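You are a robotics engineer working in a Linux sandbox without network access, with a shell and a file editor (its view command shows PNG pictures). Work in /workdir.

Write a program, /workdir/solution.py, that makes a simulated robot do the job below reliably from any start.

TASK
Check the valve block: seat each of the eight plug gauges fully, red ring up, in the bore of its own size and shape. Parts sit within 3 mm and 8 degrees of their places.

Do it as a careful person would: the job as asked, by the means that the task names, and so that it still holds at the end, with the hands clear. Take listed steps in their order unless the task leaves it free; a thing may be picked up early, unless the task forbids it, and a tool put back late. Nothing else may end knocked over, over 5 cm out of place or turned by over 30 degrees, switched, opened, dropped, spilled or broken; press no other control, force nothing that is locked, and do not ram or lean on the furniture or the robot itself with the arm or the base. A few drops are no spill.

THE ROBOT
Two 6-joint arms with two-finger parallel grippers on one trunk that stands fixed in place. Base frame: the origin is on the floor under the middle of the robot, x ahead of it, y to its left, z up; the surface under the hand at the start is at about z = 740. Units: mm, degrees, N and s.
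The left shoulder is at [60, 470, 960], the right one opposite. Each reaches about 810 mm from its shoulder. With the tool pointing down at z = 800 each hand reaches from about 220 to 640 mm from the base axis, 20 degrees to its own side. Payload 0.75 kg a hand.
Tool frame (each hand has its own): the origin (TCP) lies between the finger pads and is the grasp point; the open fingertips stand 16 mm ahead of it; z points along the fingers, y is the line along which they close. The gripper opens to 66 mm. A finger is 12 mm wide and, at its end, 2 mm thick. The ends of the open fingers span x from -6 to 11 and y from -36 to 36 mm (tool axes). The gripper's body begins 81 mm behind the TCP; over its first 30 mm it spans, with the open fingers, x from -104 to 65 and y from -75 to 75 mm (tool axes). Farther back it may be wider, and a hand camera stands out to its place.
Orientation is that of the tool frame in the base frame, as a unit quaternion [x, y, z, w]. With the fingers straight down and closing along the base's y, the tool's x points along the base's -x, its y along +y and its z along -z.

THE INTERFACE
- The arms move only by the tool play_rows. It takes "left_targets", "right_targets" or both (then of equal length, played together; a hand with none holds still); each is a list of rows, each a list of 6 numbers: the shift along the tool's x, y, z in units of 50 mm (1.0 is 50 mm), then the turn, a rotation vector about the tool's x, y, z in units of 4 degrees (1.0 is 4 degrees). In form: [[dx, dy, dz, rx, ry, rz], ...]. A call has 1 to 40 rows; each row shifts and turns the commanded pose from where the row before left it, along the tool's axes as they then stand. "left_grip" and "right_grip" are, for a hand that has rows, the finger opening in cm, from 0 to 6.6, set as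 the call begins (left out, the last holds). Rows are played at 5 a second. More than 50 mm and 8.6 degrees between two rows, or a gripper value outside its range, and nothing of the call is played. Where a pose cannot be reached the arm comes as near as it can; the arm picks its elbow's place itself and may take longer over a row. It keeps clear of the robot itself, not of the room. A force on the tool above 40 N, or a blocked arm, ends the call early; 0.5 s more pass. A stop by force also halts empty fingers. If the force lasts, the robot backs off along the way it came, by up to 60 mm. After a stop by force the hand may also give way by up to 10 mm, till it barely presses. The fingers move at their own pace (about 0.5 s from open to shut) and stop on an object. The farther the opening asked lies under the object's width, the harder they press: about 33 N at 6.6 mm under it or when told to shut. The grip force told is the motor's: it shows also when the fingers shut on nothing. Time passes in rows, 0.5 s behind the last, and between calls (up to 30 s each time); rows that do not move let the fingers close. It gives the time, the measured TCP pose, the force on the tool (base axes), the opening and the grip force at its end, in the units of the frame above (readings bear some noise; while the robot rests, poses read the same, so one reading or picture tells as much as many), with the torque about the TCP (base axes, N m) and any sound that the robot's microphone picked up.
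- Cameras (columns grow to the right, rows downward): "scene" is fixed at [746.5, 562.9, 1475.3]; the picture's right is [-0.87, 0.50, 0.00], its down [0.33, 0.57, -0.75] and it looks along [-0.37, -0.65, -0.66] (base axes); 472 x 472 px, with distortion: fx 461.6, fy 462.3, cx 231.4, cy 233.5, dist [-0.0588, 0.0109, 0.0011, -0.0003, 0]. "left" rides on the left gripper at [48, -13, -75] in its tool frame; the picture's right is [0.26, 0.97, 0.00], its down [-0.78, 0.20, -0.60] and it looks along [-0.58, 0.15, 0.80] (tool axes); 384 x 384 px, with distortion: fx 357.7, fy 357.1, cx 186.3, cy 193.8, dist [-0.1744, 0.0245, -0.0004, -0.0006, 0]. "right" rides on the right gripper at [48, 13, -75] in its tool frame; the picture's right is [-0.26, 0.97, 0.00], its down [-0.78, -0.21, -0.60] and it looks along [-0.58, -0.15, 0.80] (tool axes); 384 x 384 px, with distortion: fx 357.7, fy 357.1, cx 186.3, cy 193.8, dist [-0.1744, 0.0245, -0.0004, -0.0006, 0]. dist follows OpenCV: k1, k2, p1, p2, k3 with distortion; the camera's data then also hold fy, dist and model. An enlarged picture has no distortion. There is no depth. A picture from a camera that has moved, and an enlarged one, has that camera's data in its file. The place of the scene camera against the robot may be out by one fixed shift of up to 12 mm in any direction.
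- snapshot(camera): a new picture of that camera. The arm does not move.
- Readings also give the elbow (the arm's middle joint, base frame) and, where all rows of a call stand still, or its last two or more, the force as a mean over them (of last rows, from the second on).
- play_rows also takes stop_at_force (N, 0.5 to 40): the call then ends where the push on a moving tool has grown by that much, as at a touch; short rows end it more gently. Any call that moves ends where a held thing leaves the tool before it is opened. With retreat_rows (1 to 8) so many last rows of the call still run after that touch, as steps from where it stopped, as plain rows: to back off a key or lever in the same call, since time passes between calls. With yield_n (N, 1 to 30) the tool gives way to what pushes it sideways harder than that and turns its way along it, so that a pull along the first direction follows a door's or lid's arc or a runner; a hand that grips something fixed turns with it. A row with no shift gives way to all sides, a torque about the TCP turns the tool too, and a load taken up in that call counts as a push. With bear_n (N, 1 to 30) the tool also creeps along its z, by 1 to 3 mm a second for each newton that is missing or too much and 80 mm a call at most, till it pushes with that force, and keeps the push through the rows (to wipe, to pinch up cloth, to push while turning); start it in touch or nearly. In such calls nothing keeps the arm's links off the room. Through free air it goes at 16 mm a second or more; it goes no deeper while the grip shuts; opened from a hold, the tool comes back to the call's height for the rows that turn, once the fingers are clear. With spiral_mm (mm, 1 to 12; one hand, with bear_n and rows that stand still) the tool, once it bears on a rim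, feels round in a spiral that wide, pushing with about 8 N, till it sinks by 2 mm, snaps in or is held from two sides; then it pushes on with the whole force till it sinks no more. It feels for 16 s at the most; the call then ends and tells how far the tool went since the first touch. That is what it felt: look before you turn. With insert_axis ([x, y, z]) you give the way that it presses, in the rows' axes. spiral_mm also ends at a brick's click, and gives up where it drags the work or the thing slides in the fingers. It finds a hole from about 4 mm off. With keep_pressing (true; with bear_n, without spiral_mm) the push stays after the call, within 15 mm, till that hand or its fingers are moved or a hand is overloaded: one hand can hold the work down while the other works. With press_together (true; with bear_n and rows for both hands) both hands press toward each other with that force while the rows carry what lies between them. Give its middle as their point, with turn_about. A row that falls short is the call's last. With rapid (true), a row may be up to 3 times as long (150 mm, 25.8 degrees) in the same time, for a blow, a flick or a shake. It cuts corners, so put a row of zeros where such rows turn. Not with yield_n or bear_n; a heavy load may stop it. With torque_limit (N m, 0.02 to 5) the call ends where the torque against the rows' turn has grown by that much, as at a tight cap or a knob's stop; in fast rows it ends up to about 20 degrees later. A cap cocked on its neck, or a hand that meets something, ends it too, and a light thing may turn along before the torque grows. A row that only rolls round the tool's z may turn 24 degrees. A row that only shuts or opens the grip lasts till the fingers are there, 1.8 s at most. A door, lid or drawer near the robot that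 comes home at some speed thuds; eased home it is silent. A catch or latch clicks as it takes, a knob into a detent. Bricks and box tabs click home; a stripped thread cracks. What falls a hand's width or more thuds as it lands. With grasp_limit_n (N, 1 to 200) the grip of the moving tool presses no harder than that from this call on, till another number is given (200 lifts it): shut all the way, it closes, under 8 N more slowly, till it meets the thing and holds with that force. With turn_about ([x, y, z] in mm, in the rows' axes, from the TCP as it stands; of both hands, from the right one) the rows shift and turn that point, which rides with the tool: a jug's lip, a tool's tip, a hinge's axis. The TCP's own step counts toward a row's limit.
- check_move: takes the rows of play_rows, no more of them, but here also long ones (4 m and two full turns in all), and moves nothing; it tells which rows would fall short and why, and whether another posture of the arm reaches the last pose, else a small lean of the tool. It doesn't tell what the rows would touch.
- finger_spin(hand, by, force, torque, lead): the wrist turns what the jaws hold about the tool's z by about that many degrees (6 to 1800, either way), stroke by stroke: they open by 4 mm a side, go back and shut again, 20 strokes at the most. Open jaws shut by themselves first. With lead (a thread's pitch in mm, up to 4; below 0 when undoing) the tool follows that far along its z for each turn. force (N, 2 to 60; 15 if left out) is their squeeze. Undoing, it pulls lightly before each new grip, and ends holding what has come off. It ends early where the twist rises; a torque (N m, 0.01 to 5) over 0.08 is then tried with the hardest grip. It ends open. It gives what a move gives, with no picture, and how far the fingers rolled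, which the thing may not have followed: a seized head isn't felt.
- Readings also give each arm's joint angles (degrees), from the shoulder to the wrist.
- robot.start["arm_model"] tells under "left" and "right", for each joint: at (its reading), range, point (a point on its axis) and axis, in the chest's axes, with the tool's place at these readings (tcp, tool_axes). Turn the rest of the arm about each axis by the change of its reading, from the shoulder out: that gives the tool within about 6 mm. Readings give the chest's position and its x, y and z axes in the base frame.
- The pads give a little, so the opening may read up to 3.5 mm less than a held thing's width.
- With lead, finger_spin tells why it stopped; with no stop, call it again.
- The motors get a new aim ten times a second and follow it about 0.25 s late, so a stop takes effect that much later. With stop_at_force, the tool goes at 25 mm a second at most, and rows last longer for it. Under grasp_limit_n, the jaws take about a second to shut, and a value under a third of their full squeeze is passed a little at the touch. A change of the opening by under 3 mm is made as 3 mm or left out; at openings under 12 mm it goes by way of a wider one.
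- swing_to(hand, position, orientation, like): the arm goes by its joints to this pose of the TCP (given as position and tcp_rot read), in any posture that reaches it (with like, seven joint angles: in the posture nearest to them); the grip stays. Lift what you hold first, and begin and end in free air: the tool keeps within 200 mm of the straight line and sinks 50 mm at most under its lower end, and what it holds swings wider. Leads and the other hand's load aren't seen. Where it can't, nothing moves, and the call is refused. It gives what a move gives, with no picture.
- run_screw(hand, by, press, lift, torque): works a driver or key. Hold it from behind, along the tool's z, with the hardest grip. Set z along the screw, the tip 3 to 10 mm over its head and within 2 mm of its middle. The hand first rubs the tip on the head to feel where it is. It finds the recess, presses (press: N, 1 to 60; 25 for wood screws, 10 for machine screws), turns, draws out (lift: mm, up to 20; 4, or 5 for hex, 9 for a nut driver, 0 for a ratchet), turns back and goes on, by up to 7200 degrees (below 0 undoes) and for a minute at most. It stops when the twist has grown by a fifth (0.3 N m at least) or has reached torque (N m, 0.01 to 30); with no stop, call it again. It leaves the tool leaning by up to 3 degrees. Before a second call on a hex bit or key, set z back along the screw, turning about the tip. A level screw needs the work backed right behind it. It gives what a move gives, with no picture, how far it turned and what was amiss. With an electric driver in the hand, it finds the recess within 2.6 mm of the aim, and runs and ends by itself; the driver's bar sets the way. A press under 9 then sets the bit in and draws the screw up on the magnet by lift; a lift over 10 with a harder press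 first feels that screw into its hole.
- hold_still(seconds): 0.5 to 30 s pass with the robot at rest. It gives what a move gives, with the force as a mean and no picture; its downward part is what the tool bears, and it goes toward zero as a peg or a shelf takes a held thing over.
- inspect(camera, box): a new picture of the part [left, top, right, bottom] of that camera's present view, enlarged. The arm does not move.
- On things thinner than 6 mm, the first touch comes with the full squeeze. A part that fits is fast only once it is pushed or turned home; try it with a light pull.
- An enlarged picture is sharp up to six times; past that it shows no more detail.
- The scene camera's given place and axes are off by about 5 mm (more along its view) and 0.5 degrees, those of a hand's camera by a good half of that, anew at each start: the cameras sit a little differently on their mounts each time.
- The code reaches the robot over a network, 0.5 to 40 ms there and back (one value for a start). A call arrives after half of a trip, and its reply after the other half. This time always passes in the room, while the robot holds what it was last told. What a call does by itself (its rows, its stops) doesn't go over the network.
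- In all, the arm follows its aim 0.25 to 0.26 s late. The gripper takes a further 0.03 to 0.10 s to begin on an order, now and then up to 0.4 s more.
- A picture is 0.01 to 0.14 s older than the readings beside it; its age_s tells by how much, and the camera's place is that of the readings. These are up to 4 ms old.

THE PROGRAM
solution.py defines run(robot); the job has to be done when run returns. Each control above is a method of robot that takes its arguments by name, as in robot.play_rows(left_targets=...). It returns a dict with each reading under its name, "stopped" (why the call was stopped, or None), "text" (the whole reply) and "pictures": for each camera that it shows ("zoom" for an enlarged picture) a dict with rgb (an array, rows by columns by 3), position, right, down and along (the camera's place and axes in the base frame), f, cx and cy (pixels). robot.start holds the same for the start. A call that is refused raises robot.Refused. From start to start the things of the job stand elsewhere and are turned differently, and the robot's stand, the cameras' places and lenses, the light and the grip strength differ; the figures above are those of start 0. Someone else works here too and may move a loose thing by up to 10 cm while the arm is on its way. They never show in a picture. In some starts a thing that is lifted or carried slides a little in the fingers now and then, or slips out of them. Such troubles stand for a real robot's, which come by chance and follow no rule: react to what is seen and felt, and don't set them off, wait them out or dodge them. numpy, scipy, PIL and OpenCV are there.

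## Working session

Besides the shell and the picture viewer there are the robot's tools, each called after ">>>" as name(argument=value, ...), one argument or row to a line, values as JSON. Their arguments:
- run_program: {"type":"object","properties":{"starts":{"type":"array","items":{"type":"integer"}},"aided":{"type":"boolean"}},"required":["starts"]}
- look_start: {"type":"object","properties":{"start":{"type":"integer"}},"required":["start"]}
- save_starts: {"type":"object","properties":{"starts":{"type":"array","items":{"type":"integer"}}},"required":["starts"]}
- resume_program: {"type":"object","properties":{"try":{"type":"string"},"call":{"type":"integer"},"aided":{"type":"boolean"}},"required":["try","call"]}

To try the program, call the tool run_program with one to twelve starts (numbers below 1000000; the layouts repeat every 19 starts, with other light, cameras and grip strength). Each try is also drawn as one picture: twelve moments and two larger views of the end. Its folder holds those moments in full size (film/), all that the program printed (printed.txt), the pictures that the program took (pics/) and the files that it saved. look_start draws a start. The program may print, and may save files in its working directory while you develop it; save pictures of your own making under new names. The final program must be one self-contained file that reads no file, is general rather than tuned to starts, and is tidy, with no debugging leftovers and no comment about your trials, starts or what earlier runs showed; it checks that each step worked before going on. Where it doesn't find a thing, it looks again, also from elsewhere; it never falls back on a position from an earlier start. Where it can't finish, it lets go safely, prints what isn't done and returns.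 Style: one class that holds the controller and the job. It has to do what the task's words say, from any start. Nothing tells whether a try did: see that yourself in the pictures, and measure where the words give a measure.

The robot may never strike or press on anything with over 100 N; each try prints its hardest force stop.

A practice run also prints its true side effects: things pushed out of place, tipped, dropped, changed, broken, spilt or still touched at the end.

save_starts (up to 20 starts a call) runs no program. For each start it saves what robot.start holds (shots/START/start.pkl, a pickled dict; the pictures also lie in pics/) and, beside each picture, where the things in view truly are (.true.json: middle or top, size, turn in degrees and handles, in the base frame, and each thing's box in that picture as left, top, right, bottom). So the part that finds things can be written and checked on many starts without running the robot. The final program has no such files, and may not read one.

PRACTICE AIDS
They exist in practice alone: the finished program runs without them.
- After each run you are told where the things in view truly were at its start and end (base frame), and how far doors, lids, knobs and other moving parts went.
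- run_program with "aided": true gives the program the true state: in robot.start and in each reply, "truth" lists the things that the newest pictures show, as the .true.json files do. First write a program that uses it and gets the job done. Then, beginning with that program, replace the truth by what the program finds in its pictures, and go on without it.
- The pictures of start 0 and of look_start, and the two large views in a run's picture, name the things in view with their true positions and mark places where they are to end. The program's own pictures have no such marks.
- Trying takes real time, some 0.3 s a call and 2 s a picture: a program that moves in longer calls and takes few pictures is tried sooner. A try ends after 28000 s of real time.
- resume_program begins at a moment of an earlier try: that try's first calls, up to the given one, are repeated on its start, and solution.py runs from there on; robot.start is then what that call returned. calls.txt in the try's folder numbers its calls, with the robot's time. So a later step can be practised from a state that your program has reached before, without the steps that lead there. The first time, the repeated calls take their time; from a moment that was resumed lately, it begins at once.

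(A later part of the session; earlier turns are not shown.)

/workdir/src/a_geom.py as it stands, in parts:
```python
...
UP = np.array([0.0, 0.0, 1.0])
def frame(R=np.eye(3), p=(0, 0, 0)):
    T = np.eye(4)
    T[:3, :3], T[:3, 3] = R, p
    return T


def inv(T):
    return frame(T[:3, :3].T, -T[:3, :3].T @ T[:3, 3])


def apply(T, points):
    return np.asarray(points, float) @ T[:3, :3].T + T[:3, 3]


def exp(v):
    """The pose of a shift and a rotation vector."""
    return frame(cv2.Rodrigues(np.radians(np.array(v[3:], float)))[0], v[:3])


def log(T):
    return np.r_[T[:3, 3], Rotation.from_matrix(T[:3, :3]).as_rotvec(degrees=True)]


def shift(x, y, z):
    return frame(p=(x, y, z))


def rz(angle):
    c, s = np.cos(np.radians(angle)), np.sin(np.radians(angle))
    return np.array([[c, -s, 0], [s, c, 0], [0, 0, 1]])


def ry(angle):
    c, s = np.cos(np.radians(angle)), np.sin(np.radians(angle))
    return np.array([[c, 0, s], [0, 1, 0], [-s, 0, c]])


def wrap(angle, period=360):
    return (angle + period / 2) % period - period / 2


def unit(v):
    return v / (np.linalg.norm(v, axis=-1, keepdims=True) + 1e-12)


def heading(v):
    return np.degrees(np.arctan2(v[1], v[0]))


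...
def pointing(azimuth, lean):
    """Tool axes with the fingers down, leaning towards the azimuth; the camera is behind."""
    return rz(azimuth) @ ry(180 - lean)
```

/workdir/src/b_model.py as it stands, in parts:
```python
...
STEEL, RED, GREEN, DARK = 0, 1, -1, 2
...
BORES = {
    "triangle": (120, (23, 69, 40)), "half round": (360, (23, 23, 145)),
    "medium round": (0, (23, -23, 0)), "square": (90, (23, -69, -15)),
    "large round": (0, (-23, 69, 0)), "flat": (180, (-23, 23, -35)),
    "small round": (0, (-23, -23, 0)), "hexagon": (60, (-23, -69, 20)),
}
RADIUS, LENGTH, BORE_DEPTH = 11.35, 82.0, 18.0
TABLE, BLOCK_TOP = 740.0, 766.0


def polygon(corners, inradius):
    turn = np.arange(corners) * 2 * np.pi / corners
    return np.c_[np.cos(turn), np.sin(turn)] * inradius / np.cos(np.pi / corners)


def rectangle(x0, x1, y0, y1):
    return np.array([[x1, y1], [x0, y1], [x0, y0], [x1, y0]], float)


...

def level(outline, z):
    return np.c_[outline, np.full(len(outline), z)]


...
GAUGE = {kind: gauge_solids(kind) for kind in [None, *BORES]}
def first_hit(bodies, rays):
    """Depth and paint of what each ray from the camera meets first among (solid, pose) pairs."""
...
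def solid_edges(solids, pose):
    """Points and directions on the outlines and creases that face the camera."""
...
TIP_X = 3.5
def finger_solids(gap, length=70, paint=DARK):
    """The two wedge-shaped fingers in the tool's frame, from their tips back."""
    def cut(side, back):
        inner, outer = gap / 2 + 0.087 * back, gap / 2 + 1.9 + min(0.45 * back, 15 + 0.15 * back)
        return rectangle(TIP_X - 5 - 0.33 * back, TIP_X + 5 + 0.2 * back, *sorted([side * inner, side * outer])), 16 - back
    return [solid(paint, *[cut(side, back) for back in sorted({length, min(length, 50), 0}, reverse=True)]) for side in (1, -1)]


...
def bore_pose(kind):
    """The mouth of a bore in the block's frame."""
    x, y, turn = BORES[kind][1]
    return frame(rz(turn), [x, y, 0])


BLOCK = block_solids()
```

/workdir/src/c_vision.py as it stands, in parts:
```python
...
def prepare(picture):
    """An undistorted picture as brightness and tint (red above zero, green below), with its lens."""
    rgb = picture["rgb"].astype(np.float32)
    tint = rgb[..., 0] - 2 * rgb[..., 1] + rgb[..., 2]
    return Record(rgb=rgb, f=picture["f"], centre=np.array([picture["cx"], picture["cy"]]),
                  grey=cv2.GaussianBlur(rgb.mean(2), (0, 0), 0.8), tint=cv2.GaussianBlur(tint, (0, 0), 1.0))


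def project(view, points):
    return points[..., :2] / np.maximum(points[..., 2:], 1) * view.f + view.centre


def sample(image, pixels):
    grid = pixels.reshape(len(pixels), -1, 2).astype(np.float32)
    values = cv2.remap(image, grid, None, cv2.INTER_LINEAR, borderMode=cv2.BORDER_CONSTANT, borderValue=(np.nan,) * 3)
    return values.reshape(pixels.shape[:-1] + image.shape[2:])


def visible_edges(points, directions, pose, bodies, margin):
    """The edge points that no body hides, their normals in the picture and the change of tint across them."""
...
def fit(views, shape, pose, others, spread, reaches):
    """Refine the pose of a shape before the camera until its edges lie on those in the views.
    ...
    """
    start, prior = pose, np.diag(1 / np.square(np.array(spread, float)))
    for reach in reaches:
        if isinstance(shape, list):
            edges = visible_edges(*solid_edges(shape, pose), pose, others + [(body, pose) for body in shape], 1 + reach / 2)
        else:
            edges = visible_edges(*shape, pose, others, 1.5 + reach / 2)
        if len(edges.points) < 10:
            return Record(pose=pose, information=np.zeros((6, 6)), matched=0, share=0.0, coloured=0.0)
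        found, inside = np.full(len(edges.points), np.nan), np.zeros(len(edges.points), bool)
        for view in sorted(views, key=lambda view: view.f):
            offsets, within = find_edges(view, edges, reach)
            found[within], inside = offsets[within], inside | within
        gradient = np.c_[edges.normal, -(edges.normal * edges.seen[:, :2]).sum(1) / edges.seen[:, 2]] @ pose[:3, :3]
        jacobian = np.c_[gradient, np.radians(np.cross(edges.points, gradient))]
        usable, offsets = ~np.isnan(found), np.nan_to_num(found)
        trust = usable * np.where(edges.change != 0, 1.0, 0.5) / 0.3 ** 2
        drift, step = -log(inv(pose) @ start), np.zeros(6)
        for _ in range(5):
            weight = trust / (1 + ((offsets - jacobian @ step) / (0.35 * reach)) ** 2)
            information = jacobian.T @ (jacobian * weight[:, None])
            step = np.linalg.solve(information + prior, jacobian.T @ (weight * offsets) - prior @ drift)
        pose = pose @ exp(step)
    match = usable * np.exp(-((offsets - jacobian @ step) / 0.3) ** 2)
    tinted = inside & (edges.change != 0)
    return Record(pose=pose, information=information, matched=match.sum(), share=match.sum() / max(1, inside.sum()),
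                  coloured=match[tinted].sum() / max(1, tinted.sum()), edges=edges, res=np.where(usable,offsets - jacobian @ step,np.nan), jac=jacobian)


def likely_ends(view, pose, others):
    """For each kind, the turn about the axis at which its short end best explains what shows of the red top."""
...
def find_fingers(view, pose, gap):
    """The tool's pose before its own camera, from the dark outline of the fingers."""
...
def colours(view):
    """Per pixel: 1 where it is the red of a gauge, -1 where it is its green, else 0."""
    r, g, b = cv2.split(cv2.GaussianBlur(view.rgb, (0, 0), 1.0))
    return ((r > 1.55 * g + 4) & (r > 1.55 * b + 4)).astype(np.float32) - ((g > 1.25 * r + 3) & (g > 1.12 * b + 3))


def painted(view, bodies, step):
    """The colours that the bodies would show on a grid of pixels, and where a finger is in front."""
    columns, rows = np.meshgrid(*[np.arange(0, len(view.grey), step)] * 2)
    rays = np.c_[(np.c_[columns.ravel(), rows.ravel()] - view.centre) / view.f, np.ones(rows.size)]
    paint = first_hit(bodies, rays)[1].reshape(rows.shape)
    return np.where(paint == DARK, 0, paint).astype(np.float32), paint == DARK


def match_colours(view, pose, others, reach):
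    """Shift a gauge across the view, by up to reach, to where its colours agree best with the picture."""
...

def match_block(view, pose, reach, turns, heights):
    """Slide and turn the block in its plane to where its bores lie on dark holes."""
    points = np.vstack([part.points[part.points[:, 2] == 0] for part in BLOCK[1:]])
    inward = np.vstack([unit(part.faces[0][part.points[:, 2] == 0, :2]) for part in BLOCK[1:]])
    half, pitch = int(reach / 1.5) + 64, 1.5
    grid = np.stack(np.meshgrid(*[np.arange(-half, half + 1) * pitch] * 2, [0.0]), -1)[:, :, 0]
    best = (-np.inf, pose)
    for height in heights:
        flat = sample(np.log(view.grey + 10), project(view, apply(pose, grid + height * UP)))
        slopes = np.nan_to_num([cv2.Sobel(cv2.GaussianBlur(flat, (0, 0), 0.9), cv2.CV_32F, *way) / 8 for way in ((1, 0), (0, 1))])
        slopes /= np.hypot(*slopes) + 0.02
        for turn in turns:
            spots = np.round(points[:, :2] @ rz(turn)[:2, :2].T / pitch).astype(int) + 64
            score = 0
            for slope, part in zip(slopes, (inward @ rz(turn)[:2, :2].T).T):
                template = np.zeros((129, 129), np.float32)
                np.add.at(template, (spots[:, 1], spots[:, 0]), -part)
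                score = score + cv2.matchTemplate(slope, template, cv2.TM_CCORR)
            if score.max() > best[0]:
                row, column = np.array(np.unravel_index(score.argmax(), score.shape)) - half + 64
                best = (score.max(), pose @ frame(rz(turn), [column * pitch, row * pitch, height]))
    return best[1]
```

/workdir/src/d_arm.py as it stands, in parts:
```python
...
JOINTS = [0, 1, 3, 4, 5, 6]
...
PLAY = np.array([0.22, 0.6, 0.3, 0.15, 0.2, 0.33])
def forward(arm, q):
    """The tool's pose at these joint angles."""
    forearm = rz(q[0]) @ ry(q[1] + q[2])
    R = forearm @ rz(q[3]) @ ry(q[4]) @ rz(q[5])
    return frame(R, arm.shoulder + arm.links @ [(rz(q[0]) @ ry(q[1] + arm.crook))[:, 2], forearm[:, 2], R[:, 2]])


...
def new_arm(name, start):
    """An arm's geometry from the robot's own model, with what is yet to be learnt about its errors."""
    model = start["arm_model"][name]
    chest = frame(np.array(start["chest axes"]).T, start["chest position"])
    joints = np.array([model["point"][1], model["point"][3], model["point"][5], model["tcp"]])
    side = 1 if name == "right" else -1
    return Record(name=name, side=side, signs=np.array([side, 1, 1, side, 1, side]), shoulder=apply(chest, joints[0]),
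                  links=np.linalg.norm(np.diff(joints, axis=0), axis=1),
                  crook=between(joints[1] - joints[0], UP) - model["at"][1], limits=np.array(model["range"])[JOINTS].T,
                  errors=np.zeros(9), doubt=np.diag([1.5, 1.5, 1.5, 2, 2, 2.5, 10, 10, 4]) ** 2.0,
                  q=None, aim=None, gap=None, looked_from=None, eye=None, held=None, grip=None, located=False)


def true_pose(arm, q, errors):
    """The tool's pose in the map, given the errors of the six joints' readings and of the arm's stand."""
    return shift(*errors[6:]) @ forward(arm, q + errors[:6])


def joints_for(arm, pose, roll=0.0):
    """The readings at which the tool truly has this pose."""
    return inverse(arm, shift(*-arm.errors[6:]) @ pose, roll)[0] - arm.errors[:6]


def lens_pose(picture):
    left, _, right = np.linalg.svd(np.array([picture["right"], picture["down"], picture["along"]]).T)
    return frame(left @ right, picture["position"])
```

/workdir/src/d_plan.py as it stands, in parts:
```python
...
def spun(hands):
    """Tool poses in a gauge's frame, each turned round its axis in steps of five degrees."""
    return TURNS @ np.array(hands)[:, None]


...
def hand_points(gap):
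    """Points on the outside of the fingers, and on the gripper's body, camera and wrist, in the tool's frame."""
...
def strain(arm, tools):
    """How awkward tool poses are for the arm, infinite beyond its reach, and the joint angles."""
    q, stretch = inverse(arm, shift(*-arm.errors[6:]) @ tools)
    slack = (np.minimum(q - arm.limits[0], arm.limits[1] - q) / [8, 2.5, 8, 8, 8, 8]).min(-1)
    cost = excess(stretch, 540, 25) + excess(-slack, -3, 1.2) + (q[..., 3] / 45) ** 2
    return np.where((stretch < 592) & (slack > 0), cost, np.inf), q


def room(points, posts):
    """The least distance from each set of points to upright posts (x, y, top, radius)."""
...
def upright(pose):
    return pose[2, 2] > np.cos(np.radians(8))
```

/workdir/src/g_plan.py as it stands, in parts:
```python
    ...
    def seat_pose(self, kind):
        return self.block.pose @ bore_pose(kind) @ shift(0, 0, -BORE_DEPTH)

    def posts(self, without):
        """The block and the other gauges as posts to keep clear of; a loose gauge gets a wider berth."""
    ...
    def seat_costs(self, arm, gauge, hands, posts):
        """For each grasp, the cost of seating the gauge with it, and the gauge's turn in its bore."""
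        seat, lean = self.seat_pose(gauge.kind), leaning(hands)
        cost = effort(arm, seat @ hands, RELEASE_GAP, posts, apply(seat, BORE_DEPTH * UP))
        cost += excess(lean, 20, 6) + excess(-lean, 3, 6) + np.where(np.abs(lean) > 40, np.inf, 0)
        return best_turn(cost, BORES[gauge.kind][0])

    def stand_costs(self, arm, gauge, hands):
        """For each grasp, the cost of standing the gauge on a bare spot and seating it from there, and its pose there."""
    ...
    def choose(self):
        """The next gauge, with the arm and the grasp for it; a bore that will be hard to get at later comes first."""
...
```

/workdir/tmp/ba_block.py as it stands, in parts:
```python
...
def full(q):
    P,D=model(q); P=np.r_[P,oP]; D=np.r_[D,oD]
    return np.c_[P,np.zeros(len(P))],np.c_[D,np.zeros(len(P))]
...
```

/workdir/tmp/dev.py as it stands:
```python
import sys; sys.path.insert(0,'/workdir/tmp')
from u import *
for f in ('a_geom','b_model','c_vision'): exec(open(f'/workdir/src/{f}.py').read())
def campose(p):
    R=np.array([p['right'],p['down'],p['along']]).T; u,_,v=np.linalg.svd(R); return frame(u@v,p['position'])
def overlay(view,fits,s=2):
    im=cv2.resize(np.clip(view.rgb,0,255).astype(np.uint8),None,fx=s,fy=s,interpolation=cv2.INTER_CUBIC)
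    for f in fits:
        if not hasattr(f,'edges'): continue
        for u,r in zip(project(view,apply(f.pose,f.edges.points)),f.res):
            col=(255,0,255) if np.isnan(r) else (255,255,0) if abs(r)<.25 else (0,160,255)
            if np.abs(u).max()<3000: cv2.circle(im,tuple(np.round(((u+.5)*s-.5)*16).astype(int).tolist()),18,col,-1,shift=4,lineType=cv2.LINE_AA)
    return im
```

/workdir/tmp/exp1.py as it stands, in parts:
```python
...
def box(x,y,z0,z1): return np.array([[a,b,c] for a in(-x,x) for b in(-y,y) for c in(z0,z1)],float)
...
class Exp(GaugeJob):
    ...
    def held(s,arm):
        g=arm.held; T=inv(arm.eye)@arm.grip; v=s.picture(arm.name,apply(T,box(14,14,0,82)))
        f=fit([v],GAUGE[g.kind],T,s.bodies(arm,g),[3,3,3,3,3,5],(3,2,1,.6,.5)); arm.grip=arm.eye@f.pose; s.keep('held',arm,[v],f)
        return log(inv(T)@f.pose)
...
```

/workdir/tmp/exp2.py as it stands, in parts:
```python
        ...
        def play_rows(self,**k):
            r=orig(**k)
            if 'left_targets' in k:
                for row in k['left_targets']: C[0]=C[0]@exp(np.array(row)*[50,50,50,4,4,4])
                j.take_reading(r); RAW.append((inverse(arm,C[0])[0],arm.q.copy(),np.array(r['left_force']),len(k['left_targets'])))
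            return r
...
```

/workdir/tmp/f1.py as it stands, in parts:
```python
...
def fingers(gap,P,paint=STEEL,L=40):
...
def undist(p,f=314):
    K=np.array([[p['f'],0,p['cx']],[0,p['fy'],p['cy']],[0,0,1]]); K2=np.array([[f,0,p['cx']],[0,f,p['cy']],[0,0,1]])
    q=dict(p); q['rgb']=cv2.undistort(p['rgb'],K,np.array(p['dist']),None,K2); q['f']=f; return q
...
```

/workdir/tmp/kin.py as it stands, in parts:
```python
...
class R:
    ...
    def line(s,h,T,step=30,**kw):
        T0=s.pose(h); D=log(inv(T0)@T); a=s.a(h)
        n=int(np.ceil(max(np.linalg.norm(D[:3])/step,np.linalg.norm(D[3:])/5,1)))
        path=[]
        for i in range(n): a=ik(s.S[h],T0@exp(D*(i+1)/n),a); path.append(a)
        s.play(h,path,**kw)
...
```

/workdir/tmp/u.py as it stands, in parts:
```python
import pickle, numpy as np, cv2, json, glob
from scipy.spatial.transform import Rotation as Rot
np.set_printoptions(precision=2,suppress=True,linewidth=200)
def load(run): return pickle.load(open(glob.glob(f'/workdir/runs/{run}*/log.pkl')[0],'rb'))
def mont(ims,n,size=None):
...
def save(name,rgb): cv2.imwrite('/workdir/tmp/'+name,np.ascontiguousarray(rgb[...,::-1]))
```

```bash
cd /workdir && python3 - <<'E'
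p='src/c_vision.py'; s=open(p).read()
s=s.replace("return Record(pose=pose, information=np.zeros((6, 6)), matched=0, share=0.0, coloured=0.0)","return Record(pose=pose, information=np.zeros((6, 6)), count=0, share=0.0, coloured=0.0)")
s=s.replace('''    return Record(pose=pose, information=information, matched=match.sum(), share=match.sum() / max(1, inside.sum()),
                  coloured=match[tinted].sum() / max(1, tinted.sum()), edges=edges, res=np.where(usable,offsets - jacobian @ step,np.nan), jac=jacobian)
''','''    return Record(pose=pose, information=information, count=inside.sum(), share=match.sum() / max(1, inside.sum()),
                  coloured=match[tinted].sum() / max(1, tinted.sum()))
''')
a=s.index('def match_block(')
s=s[:a]+'''def on_level(view, camera, pixels, height):
    """Where the rays through these pixels meet a level plane."""
    rays = np.c_[(pixels - view.centre) / view.f, np.ones(len(pixels))] @ camera[:3, :3].T
    return camera[:3, 3] + rays * ((height - camera[2, 3]) / np.minimum(rays[:, 2], -1e-3))[:, None]


def stray_colours(view, camera, known, margin):
    """The gauge colours in the working area that the known bodies, widened by a margin in mm, do not account for."""
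    colour, size = colours(view), len(view.grey)
    rows, columns = np.nonzero(colour)
    places = on_level(view, camera, np.c_[columns, rows], BLOCK_TOP)
    outside = (np.abs(places[:, :2] - WORK_MIDDLE) > WORK_REACH).any(1)
    colour[rows[outside], columns[outside]] = 0
    width = int(margin * view.f / (camera[2, 3] - TABLE) * 0.75) * 2 + 1
    covered = cv2.resize(np.abs(painted(view, known, 2)[0]), (size, size), interpolation=cv2.INTER_NEAREST)
    return colour * (cv2.dilate(covered, np.ones((width, width))) == 0)


def green_patches(view, camera, colour):
    """The places of the green patches that are big enough for a part of a handle, the biggest first."""
    _, _, sizes, middles = cv2.connectedComponentsWithStats((colour == GREEN).astype(np.uint8))
    places = on_level(view, camera, middles[1:], BLOCK_TOP)
    areas = sizes[1:, cv2.CC_STAT_AREA] * (np.linalg.norm(places - camera[:3, 3], axis=1) / view.f) ** 2
    return [places[index] for index in np.argsort(-areas) if areas[index] > 110]


def guess_gauge(view, camera, colour, tilts):
    """Among gauges on the table at these tilts, the pose that best covers the colours, and its score."""
    rows, columns = np.nonzero(colour == GREEN)
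    seeds = np.c_[columns, rows][::len(rows) // 500 + 1]
    pattern = [(z, turn, RADIUS, GREEN / 25) for z in (34, 41, 48, 55, 62) for turn in (-60, -28, 0, 28, 60)]
    pattern += [(68.5, turn, RADIUS, RED / 10) for turn in (-50, -25, 0, 25, 50)]
    pattern += [(z, turn, 15, 1 / 20) for z in (35, 48, 61) for turn in (-90, 90)] + [(20, 0, 0, 1 / 20), (74, 0, RADIUS, 1 / 20)]
    height, turn, radius, weight = np.array(pattern).T[..., None]
    wanted = np.arange(len(pattern)) < 30
    best = (0.0, None)
    for axes in (rz(azimuth) @ ry(tilt) for tilt in tilts for azimuth in range(0, 360 if tilt else 1, 12)) if len(seeds) else ():
        axis = axes[:, 2]
        middles = on_level(view, camera, seeds, TABLE + 48 * axis[2] + RADIUS * (1 - axis[2]))[:, None]
        side = unit(np.cross(axis, camera[:3, 3] - middles))
        outward = np.cos(np.radians(turn)) * np.cross(side, axis) + np.sin(np.radians(turn)) * side
        seen = np.nan_to_num(sample(colour, project(view, apply(inv(camera), middles + (height - 48) * axis + radius * outward))))
        score = (np.where(wanted, seen, np.minimum(seen, 0)) @ weight)[:, 0] + 0.08 * (axis[2] == 1)
        if score.max() > best[0]:
            best = (score.max(), frame(axes, middles[score.argmax(), 0] - 48 * axis))
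    return best


def match_block(view, pose, reach, turns, heights, filled=()):
    """Slide and turn the block in its plane to where its open bores lie on dark holes and its filled ones under handles."""
    rims = [(part, part.points[:, 2] == 0) for part, kind in zip(BLOCK[1:], BORES) if kind not in filled]
    points = np.vstack([np.empty((0, 3))] + [part.points[top] for part, top in rims])
    inward = np.vstack([np.empty((0, 2))] + [unit(part.faces[0][top, :2]) for part, top in rims])
    handles = np.vstack([np.empty((0, 2))] + [polygon(16, 7) + BORES[kind][1][:2] for kind in filled])
    half, pitch = int(reach / 1.5) + 64, 1.5
    grid = np.stack(np.meshgrid(*[np.arange(-half, half + 1) * pitch] * 2, [0.0]), -1)[:, :, 0]
    best = (-np.inf, pose)
    for height in heights:
        flat = sample(np.log(view.grey + 10), project(view, apply(pose, grid + height * UP)))
        slopes = np.nan_to_num([cv2.Sobel(cv2.GaussianBlur(flat, (0, 0), 0.9), cv2.CV_32F, *way) / 8 for way in ((1, 0), (0, 1))])
        slopes /= np.hypot(*slopes) + 0.02
        tinted = np.nan_to_num(sample(np.abs(colours(view)), project(view, apply(pose, grid + (height + 35) * UP))))
        for turn in turns:
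            plane, score = rz(turn)[:2, :2].T, 0
            for image, places, weights in zip([*slopes, tinted], [points[:, :2]] * 2 + [handles], [*(-inward @ plane).T, 1.5]):
                template, spots = np.zeros((129, 129), np.float32), np.round(places @ plane / pitch).astype(int) + 64
                np.add.at(template, (spots[:, 1], spots[:, 0]), weights)
                score = score + cv2.matchTemplate(image, template, cv2.TM_CCORR)
            if score.max() > best[0]:
                row, column = np.array(np.unravel_index(score.argmax(), score.shape)) - half + 64
                best = (score.max(), pose @ frame(rz(turn), [column * pitch, row * pitch, height]))
    return best[1]


def bare_spots(view, camera, block):
    """Places round the block where the table shows plain for some way all round."""
    grid = block[:3, 3] + np.stack(np.meshgrid(*[np.arange(-240, 241, 3.0)] * 2, [TABLE - BLOCK_TOP]), -1)[:, :, 0]
    light = np.nan_to_num(sample(np.log(cv2.GaussianBlur(view.rgb, (0, 0), 0.8) + 20), project(view, apply(inv(camera), grid))))
    smooth = (cv2.morphologyEx(light, cv2.MORPH_GRADIENT, np.ones((3, 3))).max(2) < 0.07) & (light[..., 0] > 0)
    labels = cv2.connectedComponents(smooth.astype(np.uint8), connectivity=4)[1]
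    table = labels == np.bincount(labels[30:-30, 30:-30][smooth[30:-30, 30:-30]], minlength=1).argmax()
    space = cv2.distanceTransform(np.pad(table & smooth, 1).astype(np.uint8), cv2.DIST_L2, 5)[1:-1, 1:-1] * 3
    merit, spots = np.minimum(space, 40) - np.linalg.norm(grid[..., :2] - [block[0, 3] - 100, 0], axis=2) / 40, []
    merit[space < 24] = -np.inf
    while np.isfinite(merit.max()) and len(spots) < 12:
        spots.append(grid.reshape(-1, 3)[merit.argmax()])
        merit[np.linalg.norm(grid - spots[-1], axis=2) < 55] = -np.inf
    return spots


'''
open(p,'w').write(s)
p='src/b_model.py'; s=open(p).read()
s=s.replace("TABLE, BLOCK_TOP = 740.0, 766.0\n","TABLE, BLOCK_TOP = 740.0, 766.0\nWORK_MIDDLE, WORK_REACH = (480, 0), (370, 560)\n")
s=s.replace('''def level(outline, z):''','''def box(x, y, low, high):
    return np.array([[a, b, c] for a in (-x, x) for b in (-y, y) for c in (low, high)], float)


def level(outline, z):''')
open(p,'w').write(s)
E
cat > src/e_ctl.py <<'E'
# ---------------------------------------------------------------- the job

class GaugeJob:
    """Keeps a map of the block and the gauges, and of each arm's errors against it, and seats gauge after gauge.

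    A step that did not work raises RuntimeError; the table is then surveyed anew and the job goes on from there.
    """

    def __init__(self, robot):
        self.robot, self.reading = robot, robot.start
        self.arms = [new_arm(name, robot.start) for name in ("left", "right")]
        self.scene = lens_pose(robot.start["pictures"]["scene"])
        self.block, self.gauges, self.spots, self.clutter = None, [], [], []
        self.take_reading(robot.start)
        for arm in self.arms:
            arm.aim = arm.q
            arm.eye = inv(forward(arm, arm.q)) @ lens_pose(robot.start["pictures"][arm.name])

    # ------------------------------------------------------------ moving

    def take_reading(self, reply):
        """Keep each arm's joint angles, sharpened by the finer reading of its position."""
        self.reading = reply
        for arm in self.arms:
            q = np.array(reply[arm.name + "_joint angles"])[JOINTS] * arm.signs
            place = forward(arm, q)[:3, 3]
            levers = np.array([forward(arm, q + 0.01 * step)[:3, 3] - place for step in np.eye(6)]).T / 0.01
            miss = np.array(reply[arm.name + "_position"]) - place
            arm.q = q + levers.T @ np.linalg.solve(levers @ levers.T + np.eye(3), miss)
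            arm.gap = reply[arm.name + "_finger_gap"]

    def tool(self, arm):
        return true_pose(arm, arm.q, arm.errors)

    def play(self, arm, path, gap=None):
        """Lead the arm through joint readings, each aim ahead by the joint's play."""
        begin, lead = arm.q, np.clip(arm.aim - arm.q, -PLAY, PLAY)
        aims = [forward(arm, begin + lead)]
        for last, q in zip([begin, *path], path):
            lead = np.clip(lead + 4.5 * (q - last), -PLAY, PLAY)
            aims.append(forward(arm, q + lead))
        rows = []
        for a, b in zip(aims, aims[1:]):
            way = log(inv(a) @ b)
            count = int(max(np.linalg.norm(way[:3]) / 45, np.linalg.norm(way[3:]) / 8)) + 1
            poses = [exp(way * part / count) for part in range(count + 1)]
            rows += [(log(inv(c) @ d) / [50, 50, 50, 4, 4, 4]).tolist() for c, d in zip(poses, poses[1:])]
        rows.append([0.0] * 6)
        grip = {} if gap is None else {arm.name + "_grip": gap / 10}
        for first in range(0, len(rows), 40):
            self.take_reading(self.robot.play_rows(**{arm.name + "_targets": rows[first:first + 40]}, **grip))
            if self.reading["stopped"]:
                arm.aim = arm.q
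                raise RuntimeError(f"the {arm.name} arm was stopped: {self.reading['stopped']}")
        arm.aim = np.where(np.abs(arm.q - begin) > 0.5, arm.q, path[-1]) + lead
        if arm.held and arm.gap < 15:
            raise RuntimeError("the gauge has left the fingers")

    def glide(self, arm, pose, step=20):
        """Go to a pose in a straight line."""
        start, path = self.tool(arm), [arm.q]
        way = log(inv(start) @ pose)
        steps = int(max(np.linalg.norm(way[:3]) / step, np.linalg.norm(way[3:]) / 4)) + 1
        for part in np.arange(1, steps + 1) / steps:
            path.append(joints_for(arm, start @ exp(way * part), path[-1][3]))
        self.play(arm, path[1:])

    def settle(self, arm, pose, point, within, tries):
        """Correct the tool until a point that rides with it is where the pose puts it; tells how far off it ends."""
        for left in range(tries, -1, -1):
            miss = (apply(pose, point) - apply(self.tool(arm), point)) * [1, 1, 0.4]
            if np.linalg.norm(miss) < within or not left:
                return np.linalg.norm(miss)
            self.glide(arm, pose)

    def set_gap(self, arm, gap):
        self.play(arm, [arm.q] * 5, gap)

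    def lacking(self, arm, poses):
        """How much higher the tool has to be for the hand and its load to pass over everything."""
        points = np.vstack([*hand_points(arm.gap), *([apply(arm.grip, box(8, 8, 0, LENGTH))] if arm.held else [])])
        return CLEAR - (poses[..., 2, :3] @ points.T).min(-1) - poses[..., 2, 3]

    def above(self, arm, pose):
        return shift(0, 0, max(0, self.lacking(arm, pose))) @ pose

    def rise(self, arm):
        if self.lacking(arm, self.tool(arm)) > 8:
            self.glide(arm, self.above(arm, self.tool(arm)), 12)

    def travel(self, arm, pose, gap=None):
        """Go by the joints, over everything on the table, to above a pose."""
        self.rise(arm)
        pose = self.above(arm, pose)
        goal, way = joints_for(arm, pose), np.linalg.norm(pose[:3, 3] - self.tool(arm)[:3, 3])
        path = np.linspace(arm.q, goal, int(max(way / 28, np.abs(goal - arm.q).max() / 5)) + 2)[1:]
        for q in path[:-1]:
            passing = true_pose(arm, q, arm.errors)
            q[1] -= np.degrees(max(0, self.lacking(arm, passing)) / np.linalg.norm(passing[:2, 3] - arm.shoulder[:2]))
        self.play(arm, path, gap)
        arm.parked = False

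    def park(self, arm):
        """Take the hand to its own side, clear of the other arm and of the scene camera's view."""
        if not arm.parked:
            azimuth = -22 * arm.side
            self.travel(arm, frame(pointing(azimuth, 0), arm.shoulder + rz(azimuth) @ [260, 0, 50]))
            arm.parked = True

    # ------------------------------------------------------------ looking

    def picture(self, arm, points=None):
        """An undistorted picture from a hand, or with no arm of the scene: whole, or enlarged round points before the camera."""
        camera = arm.name if arm else "scene"
        lens = self.robot.start["pictures"][camera]
        size = len(lens["rgb"])
        corner, side = np.zeros(2), size
        if points is not None:
            flat = points[:, :2] / np.maximum(points[:, 2:], 10)
            square = np.minimum((flat ** 2).sum(1, keepdims=True), 1.0)
            flat = flat * (1 + lens["dist"][0] * square + lens["dist"][1] * square ** 2)
            pixels = np.clip(flat * lens["f"] + [lens["cx"], lens["cy"]], 0, size)
            side = int(np.clip(np.ptp(pixels, axis=0).max(), size / 6, size))
            corner = np.clip((pixels.min(0) + pixels.max(0) - side) / 2, 0, size - side)
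        left, top = (int(value) for value in corner)
        return prepare(self.robot.inspect(camera=camera, box=[left, top, left + side, top + side])["pictures"]["zoom"])

    def camera(self, arm):
        return self.tool(arm) @ arm.eye if arm else self.scene

    def bodies(self, arm, without=None):
        """The known things that can hide others from a camera, posed before it."""
        world = inv(self.camera(arm))
        poses = [(gauge, gauge.pose) for gauge in self.gauges if gauge.pose is not None]
        poses += [(holder.held, self.tool(holder) @ holder.grip) for holder in self.arms if holder.held]
        found = [(body, world @ pose) for gauge, pose in poses if gauge is not without for body in GAUGE[gauge.kind]]
        return found + ([(body, inv(arm.eye)) for body in finger_solids(arm.gap)] if arm else [])

    def learn(self, arm, thing, result):
        """Share what a fit shows between the arm's errors, which drift as it moves, and the thing's own pose."""
        moved = np.linalg.norm(arm.q - arm.looked_from) if arm.looked_from is not None else 0
        doubt = np.diag(np.r_[[0.02 + 0.004 * moved] * 6, [0.15 + 0.01 * moved] * 3, thing.doubt]) ** 2
        doubt[:9, :9] += arm.doubt
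        back = inv(thing.pose) @ self.tool(arm)
        levers = [log(back @ inv(true_pose(arm, arm.q, arm.errors + 0.01 * step)) @ thing.pose) / 0.01 for step in np.eye(9)]
        change = np.c_[np.transpose(levers), np.eye(6)]
        noise = 2 * np.linalg.inv(result.information + 1e-4 * np.eye(6)) + np.diag([0.05, 0.05, 0.1, 0.2, 0.2, 0.1]) ** 2
        gain = doubt @ change.T @ np.linalg.inv(change @ doubt @ change.T + noise)
        errors, pose, step = arm.errors, thing.pose, np.zeros(15)
        for _ in range(3):
            step = gain @ (log(inv(thing.pose) @ self.camera(arm) @ result.pose) + change @ step)
            arm.errors, thing.pose = errors + step[:9], pose @ exp(step[9:])
        arm.doubt, arm.looked_from = (doubt - gain @ change @ doubt)[:9, :9], arm.q

    def viewpoint(self, arm, points, weights, near, without=None):
        """A pose clear above everything, close to the given one, from which the hand's camera sees most of the points."""
        azimuth, radial = heading(near[:3, 1]) - 90, heading(near[:3, 3] - arm.shoulder)
        levelled = [frame(axes, near[:3, 3]) for axes in (near[:3, :3], pointing(azimuth, 25), pointing(azimuth, 5),
                                                          pointing(radial, 25), pointing(radial, 5))]
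        poses = np.array([shift(*(rz(heading(pose[:3, 1]) - 90) @ [-back, side, self.lacking(arm, pose) + up])) @ pose
                          for pose in levelled for back in range(-50, 226, 25) for side in range(-60, 61, 30) for up in (0, 50)])
        cost = strain(arm, poses)[0] / 20 + np.linalg.norm(poses[:, :3, 3] - near[:3, 3], axis=1) / 1000
        cost += np.arccos(np.clip(((poses[:, :3, :3] * near[:3, :3]).sum((1, 2)) - 1) / 2, -1, 1)) / 2
        cameras = poses @ arm.eye
        rays = points - cameras[:, None, :3, 3]
        seen = rays @ cameras[:, :3, :3]
        shown = (np.abs(seen[..., :2]) < 0.5 * seen[..., 2:]).all(2)
        riding = [(body, inv(arm.eye)) for body in finger_solids(arm.gap if arm.held else OPEN_GAP)]
        riding += [(body, inv(arm.eye) @ arm.grip) for body in GAUGE[arm.held.kind]] if arm.held else []
        shown[shown] = np.isinf(first_hit(riding, seen[shown] / seen[shown][:, 2:])[0])
        sight = points[:, None] + rays[:, :, None] / rays[:, :, None, 2:] * np.linspace(8, 64, 8)[:, None]
        shown[shown] = room(sight[shown], self.posts(without)[3:]) > 0
        return poses[(shown @ weights / weights.sum() - cost).argmax()]

E
cat > src/f_survey.py <<'E'
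    def measure_grip(self, arm, views=None):
        """Find how the gauge sits in the fingers."""
        pose, others = inv(arm.eye) @ arm.grip, self.bodies(arm, arm.held)
        views = views or [self.picture(arm, apply(pose, box(16, 16, 0, LENGTH)))]
        shape = GAUGE[arm.held.kind]
        result = fit(views, shape, pose, others, [3, 3, 3, 3, 3, 5], (2.5, 1.5, 0.9, 0.6, 0.5))
        if result.share < 0.62:
            views = [self.picture(arm), *views]
            pivot = shift(TIP_X, 0, 9)
            for tilt in (0, -12, 12, -25, 25):
                start = match_colours(views[0], inv(arm.eye) @ pivot @ frame(ry(tilt)) @ inv(pivot) @ arm.grip, others, 15)
                start = fit(views, GAUGE[None], start, others, [8, 8, 8, 10, 10, 0.01], (4, 3, 2, 1.2)).pose
                result = max(result, fit(views, shape, start, others, [3, 3, 3, 3, 3, 10], (2, 1, 0.6, 0.5)), key=lambda r: r.share)
        if result.coloured < 0.35:
            raise RuntimeError("the gauge doesn't show between the fingers")
        arm.grip = arm.eye @ result.pose

    def filled(self):
        return [gauge.kind for gauge in self.gauges if gauge.seated]

    def place_block(self, pose, doubt):
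        """Note a new pose of the block, and carry the seated gauges along."""
        for gauge in self.gauges:
            if gauge.seated:
                gauge.pose = pose @ inv(self.block.pose) @ gauge.pose
        self.block = Record(pose=pose, doubt=doubt)

    def look_at_block(self, arm, bore=None):
        """Set the arm's errors by the block, and measure the grip in the same pictures; a bore gets a closer look."""
        wide, pose = self.picture(arm), inv(self.camera(arm)) @ self.block.pose
        seen = visible_edges(*solid_edges(BLOCK, pose), pose, self.bodies(arm), 2).seen
        views, flat = [wide], seen[:, :2] / seen[:, 2:]
        for corner in rectangle(-0.57, 0.57, -0.57, 0.57):
            if (np.abs(flat / corner - 0.5) < 0.5).all(1).sum() > 12:
                views.append(self.picture(arm, np.array([[*corner, 1], [0, 0, 1]]) * 100))
        if bore is not None:
            views.append(self.picture(arm, apply(pose @ bore, box(16, 16, 0, 15))))
        if arm.held:
            self.measure_grip(arm, views + [self.picture(arm, apply(inv(arm.eye) @ arm.grip, box(14, 14, 0, LENGTH)))])
        others = self.bodies(arm)
        result = fit(views, BLOCK, pose, others, [2, 2, 2, 0.6, 0.6, 0.6], (3, 2, 1.2, 0.7, 0.5, 0.4))
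        if bore is None and (result.share < 0.65 or not arm.located):
            start = match_block(wide, pose, 40, (-6, -3, 0, 3, 6), (-14, 0, 14), self.filled())
            start = fit([wide], BLOCK, start, others, [20, 20, 20, 4, 4, 4], (5, 4, 3, 2)).pose
            again = fit(views, BLOCK, start, others, [3, 3, 3, 1, 1, 1], (3, 2, 1.2, 0.7, 0.5, 0.4))
            result = max(result, again, key=lambda r: r.share)
        if bore is not None and result.count < 40:
            return
        moved = np.linalg.norm((inv(pose) @ result.pose)[:2, 3])
        if result.share < 0.45 or (arm.located and moved > 15):
            raise RuntimeError("the block isn't where it was")
        block = Record(pose=self.block.pose, doubt=self.block.doubt)
        self.learn(arm, block, result)
        self.place_block(block.pose, [0.2, 0.2, 0, 0, 0, 0.05])
        arm.located = True

    def view_block(self, arm, near, kind=None):
        """Go where the block shows well, most of all the bore of this kind, and look at it."""
        parts = [(part.points[part.points[:, 2] == 0][::4], 3.0 if name == kind else 1.0)
                 for part, name in zip(BLOCK, ["outline", *BORES]) if name not in self.filled()]
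        points = apply(self.block.pose, np.vstack([points for points, _ in parts]))
        weights = np.concatenate([np.full(len(points), weight) for points, weight in parts])
        self.travel(arm, self.viewpoint(arm, points, weights, near))
        self.look_at_block(arm)

    def locate(self, arm):
        """Before an arm's first work, find its fingers before its camera, and the arm against the block."""
        middle = apply(self.block.pose, [0, 0, 0])
        near = frame(pointing(heading(middle - arm.shoulder), 5), middle)
        points = apply(self.block.pose, box(60, 105, 0, 0))
        self.travel(arm, self.viewpoint(arm, points, np.ones(8), near), 66)
        result = find_fingers(self.picture(arm), inv(arm.eye), arm.gap)
        if result.share > 0.3:
            arm.eye = inv(result.pose)
        self.look_at_block(arm)

    def rate_kinds(self, gauge, view, pose, others, weight):
        """Add what a view says about a standing gauge's kind and turn; gives the fit for each likely kind."""
        ends, fits = likely_ends(view, pose, others), {}
        likely = {*sorted(ends, key=lambda kind: -ends[kind][0])[:3], gauge.kind} - {None}
        for kind in likely:
            period, turn = BORES[kind][0], ends[kind][1]
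            start = pose @ frame(rz(wrap(turn, period) if period else 0))
            fits[kind] = fit([view], GAUGE[kind], start, others, [3, 3, 3, 1, 1, 10], (1.5, 1, 0.6, 0.5))
        worst = min(result.share for result in fits.values())
        for index, kind in enumerate(BORES):
            gauge.votes[index] += weight * (ends[kind][0] + 2 * (fits[kind].share if kind in fits else worst))
            gauge.turns[kind] = heading((inv(pose) @ fits[kind].pose)[:3, 0]) if kind in fits else ends[kind][1]
        gauge.turns = {kind: heading(gauge.pose[:3, 0]) + turn for kind, turn in gauge.turns.items()}
        return fits

    def name_gauges(self):
        """Share out the kinds that are still wanted among the standing gauges, and turn each as its kind shows it."""
        standing = [gauge for gauge in self.gauges if not gauge.seated and gauge.pose is not None and gauge.turns]
        taken = [gauge.kind for gauge in self.gauges if gauge.seated or gauge.pose is None]
        wanted = [index for index, kind in enumerate(BORES) if kind not in taken]
        votes = np.array([gauge.votes[wanted] for gauge in standing]).reshape(len(standing), len(wanted))
        names = dict(zip(*linear_sum_assignment(votes, maximize=True)))
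        for index, gauge in enumerate(standing):
            kind = list(BORES)[wanted[names[index]]] if index in names else None
            if kind and kind != gauge.kind:
                gauge.pose = frame(rz(gauge.turns[kind]), gauge.pose[:3, 3])
            gauge.kind = kind

    def look_at_gauge(self, arm, gauge, reach, naming=False):
        """Find a loose gauge with the hand's camera, within reach of where the map has it."""
        pose, others = inv(self.camera(arm)) @ gauge.pose, self.bodies(arm, gauge)
        seen = apply(pose, box(9, 9, 30, 71))
        if not naming and (np.abs(seen[:, :2]) < 0.55 * seen[:, 2:]).all(1).sum() < 4:
            return
        view = self.picture(arm, apply(pose, box(12 + reach, 12 + reach, 0, LENGTH)))
        turn = 1.5 if upright(gauge.pose) else 8
        start = match_colours(view, pose, others, reach)
        result = fit([view], GAUGE[None], start, others, [reach, reach, reach, turn, turn, 0.01], (3, 3, 2, 1, 0.6))
        if result.coloured < 0.45:
            raise RuntimeError("a gauge isn't where it was")
        if naming and upright(gauge.pose):
            kind, fits = gauge.kind, self.rate_kinds(gauge, view, result.pose, others, 4)
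            self.name_gauges()
            if gauge.kind == kind and kind:
                gauge.pose, result = frame(rz(gauge.turns[kind]), gauge.pose[:3, 3]), fits[kind]
            else:
                return
        elif gauge.kind:
            result = fit([view], GAUGE[gauge.kind], result.pose, others, [3, 3, 3, turn, turn, 5], (1.5, 1, 0.6, 0.5))
        self.learn(arm, gauge, result)

    # ------------------------------------------------------------ surveying

    def find_block(self, arm, wide):
        """Search a whole picture for the block, and measure it in an enlarged one; tells whether it is there."""
        camera, filled = self.camera(arm), self.filled()
        starts = [inv(camera) @ self.block.pose] if self.block else []
        for start in starts + [None]:
            if start is None:
                start = match_block(wide, inv(camera) @ shift(*WORK_MIDDLE, BLOCK_TOP), 300, range(0, 360, 4), [0], filled)
            view = self.picture(arm, apply(start, box(58, 104, -26, 0)))
            pose = match_block(view, start, 9, [*range(-4, 5, 2), *range(176, 185, 2)], [0], filled)
            hiding = [(body, pose @ bore_pose(kind) @ shift(0, 0, -BORE_DEPTH)) for kind in filled for body in GAUGE[kind]]
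            hiding += [(body, inv(arm.eye)) for body in finger_solids(arm.gap)] if arm else []
            result = fit([view], BLOCK, pose, hiding, [10, 10, 10, 1, 1, 3], (4, 3, 2, 1.2, 0.8))
            if result.share > 0.4:
                break
        else:
            return False
        found = camera @ result.pose
        if not self.block and not arm:
            self.scene = shift(0, 0, BLOCK_TOP - found[2, 3]) @ self.scene
        found = frame(rz(heading(found[:3, 0])), [*found[:2, 3], BLOCK_TOP])
        change = log(inv(self.block.pose) @ found) if self.block else np.full(6, np.inf)
        if np.linalg.norm(change[:3]) > 7 or abs(change[5]) > 3:
            self.place_block(found, [5, 5, 0, 0, 0, 2] if self.block else [0.2, 0.2, 0, 0, 0, 0.05])
        return True

    def find_gauges(self, arm, wide):
        """Take a closer look at each patch of green that no known gauge accounts for."""
        camera, tried = self.camera(arm), []
        while len(self.gauges) < len(BORES) and len(tried) < 12:
            places = [place for place in green_patches(wide, camera, stray_colours(wide, camera, self.bodies(arm), 3))
                      if all(np.linalg.norm(place - other) > 15 for other in tried)]
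            if not places:
                break
            view, others = self.picture(arm, apply(inv(camera), places[0] + box(40, 40, -25, 45))), self.bodies(arm)
            score, pose = guess_gauge(view, camera, stray_colours(view, camera, others, 1), (0, 25, 45, 70, 90))
            if score < 0.5 or not self.add_gauge(arm, pose):
                tried.append(places[0])
        if not arm:
            self.clutter = green_patches(wide, camera, stray_colours(wide, camera, self.bodies(arm), 9))

    def add_gauge(self, arm, pose):
        """Measure what looks like a gauge at about this pose, and enter it in the map if it is one."""
        camera, others = self.camera(arm), self.bodies(arm)
        view = self.picture(arm, apply(inv(camera) @ pose, box(25, 25, -8, LENGTH + 8)))
        turn = 2 if upright(pose) else 15
        result = fit([view], GAUGE[None], inv(camera) @ pose, others, [20, 20, 20, turn, turn, 0.01], (5, 4, 3, 2, 1, 0.7))
        if result.coloured < 0.45:
            return False
        pose = camera @ result.pose
        gauge = Record(kind=None, pose=pose, doubt=[10, 10, 10, 8, 8, 0], seated=False, misses=0, votes=np.zeros(len(BORES)),
                       turns={}, shunned=np.zeros((2, len(LEANS), len(TURNS))))
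        if upright(pose):
            middle = project(view, apply(result.pose, [[0, 0, 50]]))
            foot = on_level(view, camera, middle, TABLE + 50)[0] - 50 * UP
            gauge.pose, gauge.doubt = frame(rz(heading(pose[:3, 0])), foot), [5, 5, 0, 0, 0, 20]
            self.rate_kinds(gauge, view, result.pose, others, 1)
        self.gauges.append(gauge)
        return True

    def survey(self):
        """Map the block and the loose gauges with the scene camera, and with the hands' cameras where that misses any."""
        for arm in self.arms:
            self.park(arm)
        self.gauges = [gauge for gauge in self.gauges if gauge.seated or gauge.pose is None]
        wide = self.picture(None)
        found = self.find_block(None, wide)
        if found:
            self.spots = bare_spots(wide, self.scene, self.block.pose)
            self.find_gauges(None, wide)
        for arm, azimuth in ((arm, azimuth * arm.side) for arm in self.arms for azimuth in (60, 35, 10)):
            if (found and len(self.gauges) == len(BORES)) or any(other.held for other in self.arms):
                break
            self.park(self.arms[arm.side < 0])
            self.travel(arm, frame(pointing(azimuth, 0), arm.shoulder + rz(azimuth) @ [330, 0, 100]))
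            wide = self.picture(arm)
            found = found or self.find_block(arm, wide)
            self.find_gauges(arm, wide)
        if not found:
            raise RuntimeError("the block doesn't show")
        self.name_gauges()

    def check_scene(self):
        """Make sure that no gauge shows anywhere else than the map has it."""
        wide = self.picture(None)
        for place in green_patches(wide, self.scene, stray_colours(wide, self.scene, self.bodies(None), 11)):
            if all(np.linalg.norm(place - other) > 20 for other in self.clutter):
                raise RuntimeError("something on the table has moved")

E
cat > src/h_job.py <<'E'
    # ------------------------------------------------------------ handling

    def pick(self, arm, gauge, hand, index):
        """Take a gauge with the tool at this pose in the gauge's frame, unless a closer look calls for another plan."""
        self.park(self.arms[arm.side < 0])
        if not arm.located:
            self.locate(arm)
        kind, planned = gauge.kind, gauge.pose
        points = apply(planned, box(22, 22, 20, LENGTH))
        self.travel(arm, self.viewpoint(arm, points, np.ones(8), planned @ hand, gauge), OPEN_GAP)
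        self.look_at_gauge(arm, gauge, 18, naming=True)
        change = log(inv(planned) @ gauge.pose)
        if gauge.kind != kind or np.linalg.norm(change[:3]) > 15 or np.linalg.norm(change[3:]) > 12:
            return
        self.travel(arm, gauge.pose @ hand)
        self.check_scene()
        gauge.shunned[index[0], max(0, index[1] - 1):index[1] + 2] += 1
        self.glide(arm, shift(0, 0, 42) @ gauge.pose @ hand)
        self.look_at_gauge(arm, gauge, 8)
        self.glide(arm, gauge.pose @ hand, 8)
        self.look_at_gauge(arm, gauge, 5)
        if self.settle(arm, gauge.pose @ hand, [TIP_X, 0, 9], 1.8, 4) > 4:
            raise RuntimeError("the hand doesn't get to the gauge")
        self.set_gap(arm, 0)
        if not 19 < arm.gap < 25:
            self.set_gap(arm, OPEN_GAP)
            raise RuntimeError("the fingers didn't close on the handle")
        if upright(gauge.pose):
            self.spots.append(gauge.pose[:3, 3])
        arm.held, arm.grip, gauge.pose, gauge.misses = gauge, inv(self.tool(arm)) @ gauge.pose, None, 0
        self.rise(arm)

    def let_go(self, arm, gap):
        gauge, arm.held = arm.held, None
        gauge.pose = self.tool(arm) @ arm.grip
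        self.set_gap(arm, gap)
        return gauge

    def deliver(self, arm):
        """Seat the held gauge if this grip is fit for that, else stand it on the table for a better one."""
        gauge = arm.held
        self.park(self.arms[arm.side < 0])
        self.rise(arm)
        self.measure_grip(arm)
        hands, cost = spun([inv(arm.grip)]), np.inf
        if gauge.kind and gauge.misses < 2:
            cost, turn = (values[0, 0] for values in self.seat_costs(arm, gauge, hands, self.posts(gauge)))
        if cost > DETOUR:
            detour, pose = (values[0, 0] for values in self.stand_costs(arm, gauge, hands))
            if detour < cost:
                return self.stand(arm, pose)
        if np.isinf(cost):
            raise RuntimeError("there is no place for the held gauge")
        self.seat(arm, turn)

    def stand(self, arm, pose):
        """Feel for the table with the gauge's tip, then set the gauge down squarely at that height."""
        def hand(height):
            return shift(0, 0, height) @ pose @ inv(arm.grip)

        def tip():
            return log(inv(pose) @ self.tool(arm) @ arm.grip)

        self.travel(arm, hand(0))
        self.check_scene()
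        self.glide(arm, hand(25))
        self.measure_grip(arm)
        self.glide(arm, hand(6), 5)
        for depth in (-5, -10, -15):
            self.glide(arm, hand(depth), 2)
            if tip()[2] > depth + 2.5:
                break
        else:
            raise RuntimeError("the gauge's tip finds no table")
        self.measure_grip(arm)
        table = tip()[2]
        for _ in range(4):
            self.glide(arm, hand(table + 5), 4)
            self.measure_grip(arm)
            self.glide(arm, hand(table + 3), 4)
            self.glide(arm, hand(table - 1), 1.5)
            self.measure_grip(arm)
            if np.linalg.norm(tip()[3:5]) < 1.5 and tip()[2] < table + 1.5:
                break
        gauge = self.let_go(arm, OPEN_GAP + 4)
        gauge.pose, gauge.doubt = frame(rz(heading(gauge.pose[:3, 0])), [*gauge.pose[:2, 3], TABLE]), [5, 5, 0, 0, 0, 20]
        self.look_at_gauge(arm, gauge, 5)
        self.rise(arm)
        if not gauge.kind:
            self.survey()

    def seat(self, arm, turn):
        """Put the held gauge into its bore, lifting and aiming again while its tip meets the top, and let go once it is in."""
        gauge = arm.held
        bore = bore_pose(gauge.kind) @ turn

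        def hand(height, x=0, y=0):
            return self.block.pose @ bore @ shift(x, y, height) @ inv(arm.grip)

        def tip():
            return log(inv(self.block.pose @ bore) @ self.tool(arm) @ arm.grip)

        self.view_block(arm, hand(0), gauge.kind)
        self.travel(arm, hand(0))
        self.measure_grip(arm)
        self.glide(arm, hand(24))
        for x, y in [(0, 0)] * 3 + list(polygon(4, 1.0)) + [(0, 0)]:
            self.glide(arm, hand(8), 6)
            self.look_at_block(arm, bore)
            self.glide(arm, hand(2.5, x, y), 3)
            self.settle(arm, hand(2.5, x, y), arm.grip[:3, 3], 0.75, 5)
            self.glide(arm, hand(-7, x, y), 2)
            self.measure_grip(arm)
            if tip()[2] < -4.5:
                self.glide(arm, hand(-BORE_DEPTH - 1, x, y), 3)
                self.measure_grip(arm)
                if tip()[2] < -11:
                    break
        else:
            gauge.misses += 1
            self.rise(arm)
            return
        self.let_go(arm, RELEASE_GAP)
        gauge.pose, gauge.seated = self.seat_pose(gauge.kind) @ turn, True
        self.rise(arm)

    def run(self):
        mapped = False
        for _ in range(60):
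            try:
                holder = next((arm for arm in self.arms if arm.held), None)
                if holder and holder.gap < 15:
                    self.gauges.remove(self.let_go(holder, OPEN_GAP))
                elif not mapped:
                    self.survey()
                    mapped = True
                elif holder:
                    self.deliver(holder)
                elif len(self.filled()) == len(BORES):
                    break
                else:
                    choice = self.choose()
                    if not choice:
                        break
                    self.pick(*choice)
            except (RuntimeError, self.robot.Refused) as setback:
                print("Looking again:", setback)
                mapped = False
        for arm in self.arms:
            self.park(arm)
        missing = [kind for kind in BORES if kind not in self.filled()]
        print("Not seated: " + ", ".join(missing) if missing else "All eight gauges are seated.")


def run(robot):
    GaugeJob(robot).run()
E
sed -i 's/located=False)/located=False, parked=False)/' src/d_arm.py
cat > tmp/s1.py <<'E'
from dev import *
from f1 import undist
import time
for f in('d_arm','d_plan'): exec(open(f'../src/{f}.py').read())
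ims=[]
for s in range(19):
    st=pickle.load(open(f'../shots/{s}/start.pkl','rb')); p=st['pictures']['scene']; C=campose(p); v=prepare(undist(p,p['f']*.985))
    t=json.load(open(f'../shots/{s}/pics/000_scene.true.json')); t=t if isinstance(t,list) else t['things']
    b=[x for x in t if x['name']=='valve block'][0]; t0=time.time()
    B=C@match_block(v,inv(C)@shift(*WORK_MIDDLE,BLOCK_TOP),300,range(0,360,4),[0]); t1=time.time()
    col=stray_colours(v,C,[],3); P=green_patches(v,C,col); sp=bare_spots(v,C,B)
    print(s,(B[:2,3]-b['centre'][:2]).round(),round(heading(B[:3,0])),'%.1fs'%(t1-t0),len(P),len(sp))
    im=v.rgb.astype(np.uint8).copy(); im[col==GREEN]=(0,255,0); im[col==RED]=(255,0,0)
    for q in sp: cv2.circle(im,tuple(project(v,apply(inv(C),q)).round().astype(int).tolist()),5,(0,0,255),1)
    for q in P: cv2.circle(im,tuple(project(v,apply(inv(C),q)).round().astype(int).tolist()),2,(255,0,255),-1)
    ims.append(im[110:,:])
save('z.png',mont([cv2.resize(i,(400,306),interpolation=cv2.INTER_AREA) for i in ims],5))
E
cd tmp && python3 s1.py
```

```text
0 [ 3. -1.] 0 1.0s 8 12
1 [ 8. 10.] 0 0.9s 8 11
2 [16.  8.] 0 0.9s 8 12
3 [ 6. -5.] 0 0.9s 8 12
4 [ -0. -13.] 0 0.9s 8 7
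5 [11.  0.] 0 0.9s 8 8
6 [  2. -12.] 0 0.9s 8 4
7 [-3. -2.] 0 0.9s 6 12
8 [6. 6.] 0 0.9s 8 12
9 [-2. -1.] 0 0.9s 8 12
10 [ 6. -2.] 0 0.9s 8 12
11 [11.  3.] 0 0.9s 8 12
12 [-1.  4.] 0 0.9s 7 12
13 [-1.  3.] 0 0.9s 7 12
14 [ 1. 24.] 0 0.9s 8 12
15 [-4.  8.] 0 0.9s 8 12
16 [  2. -13.] 0 0.9s 8 12
17 [5. 9.] 0 0.9s 8 12
18 [ 6. 11.] 0 0.9s 8 12
```

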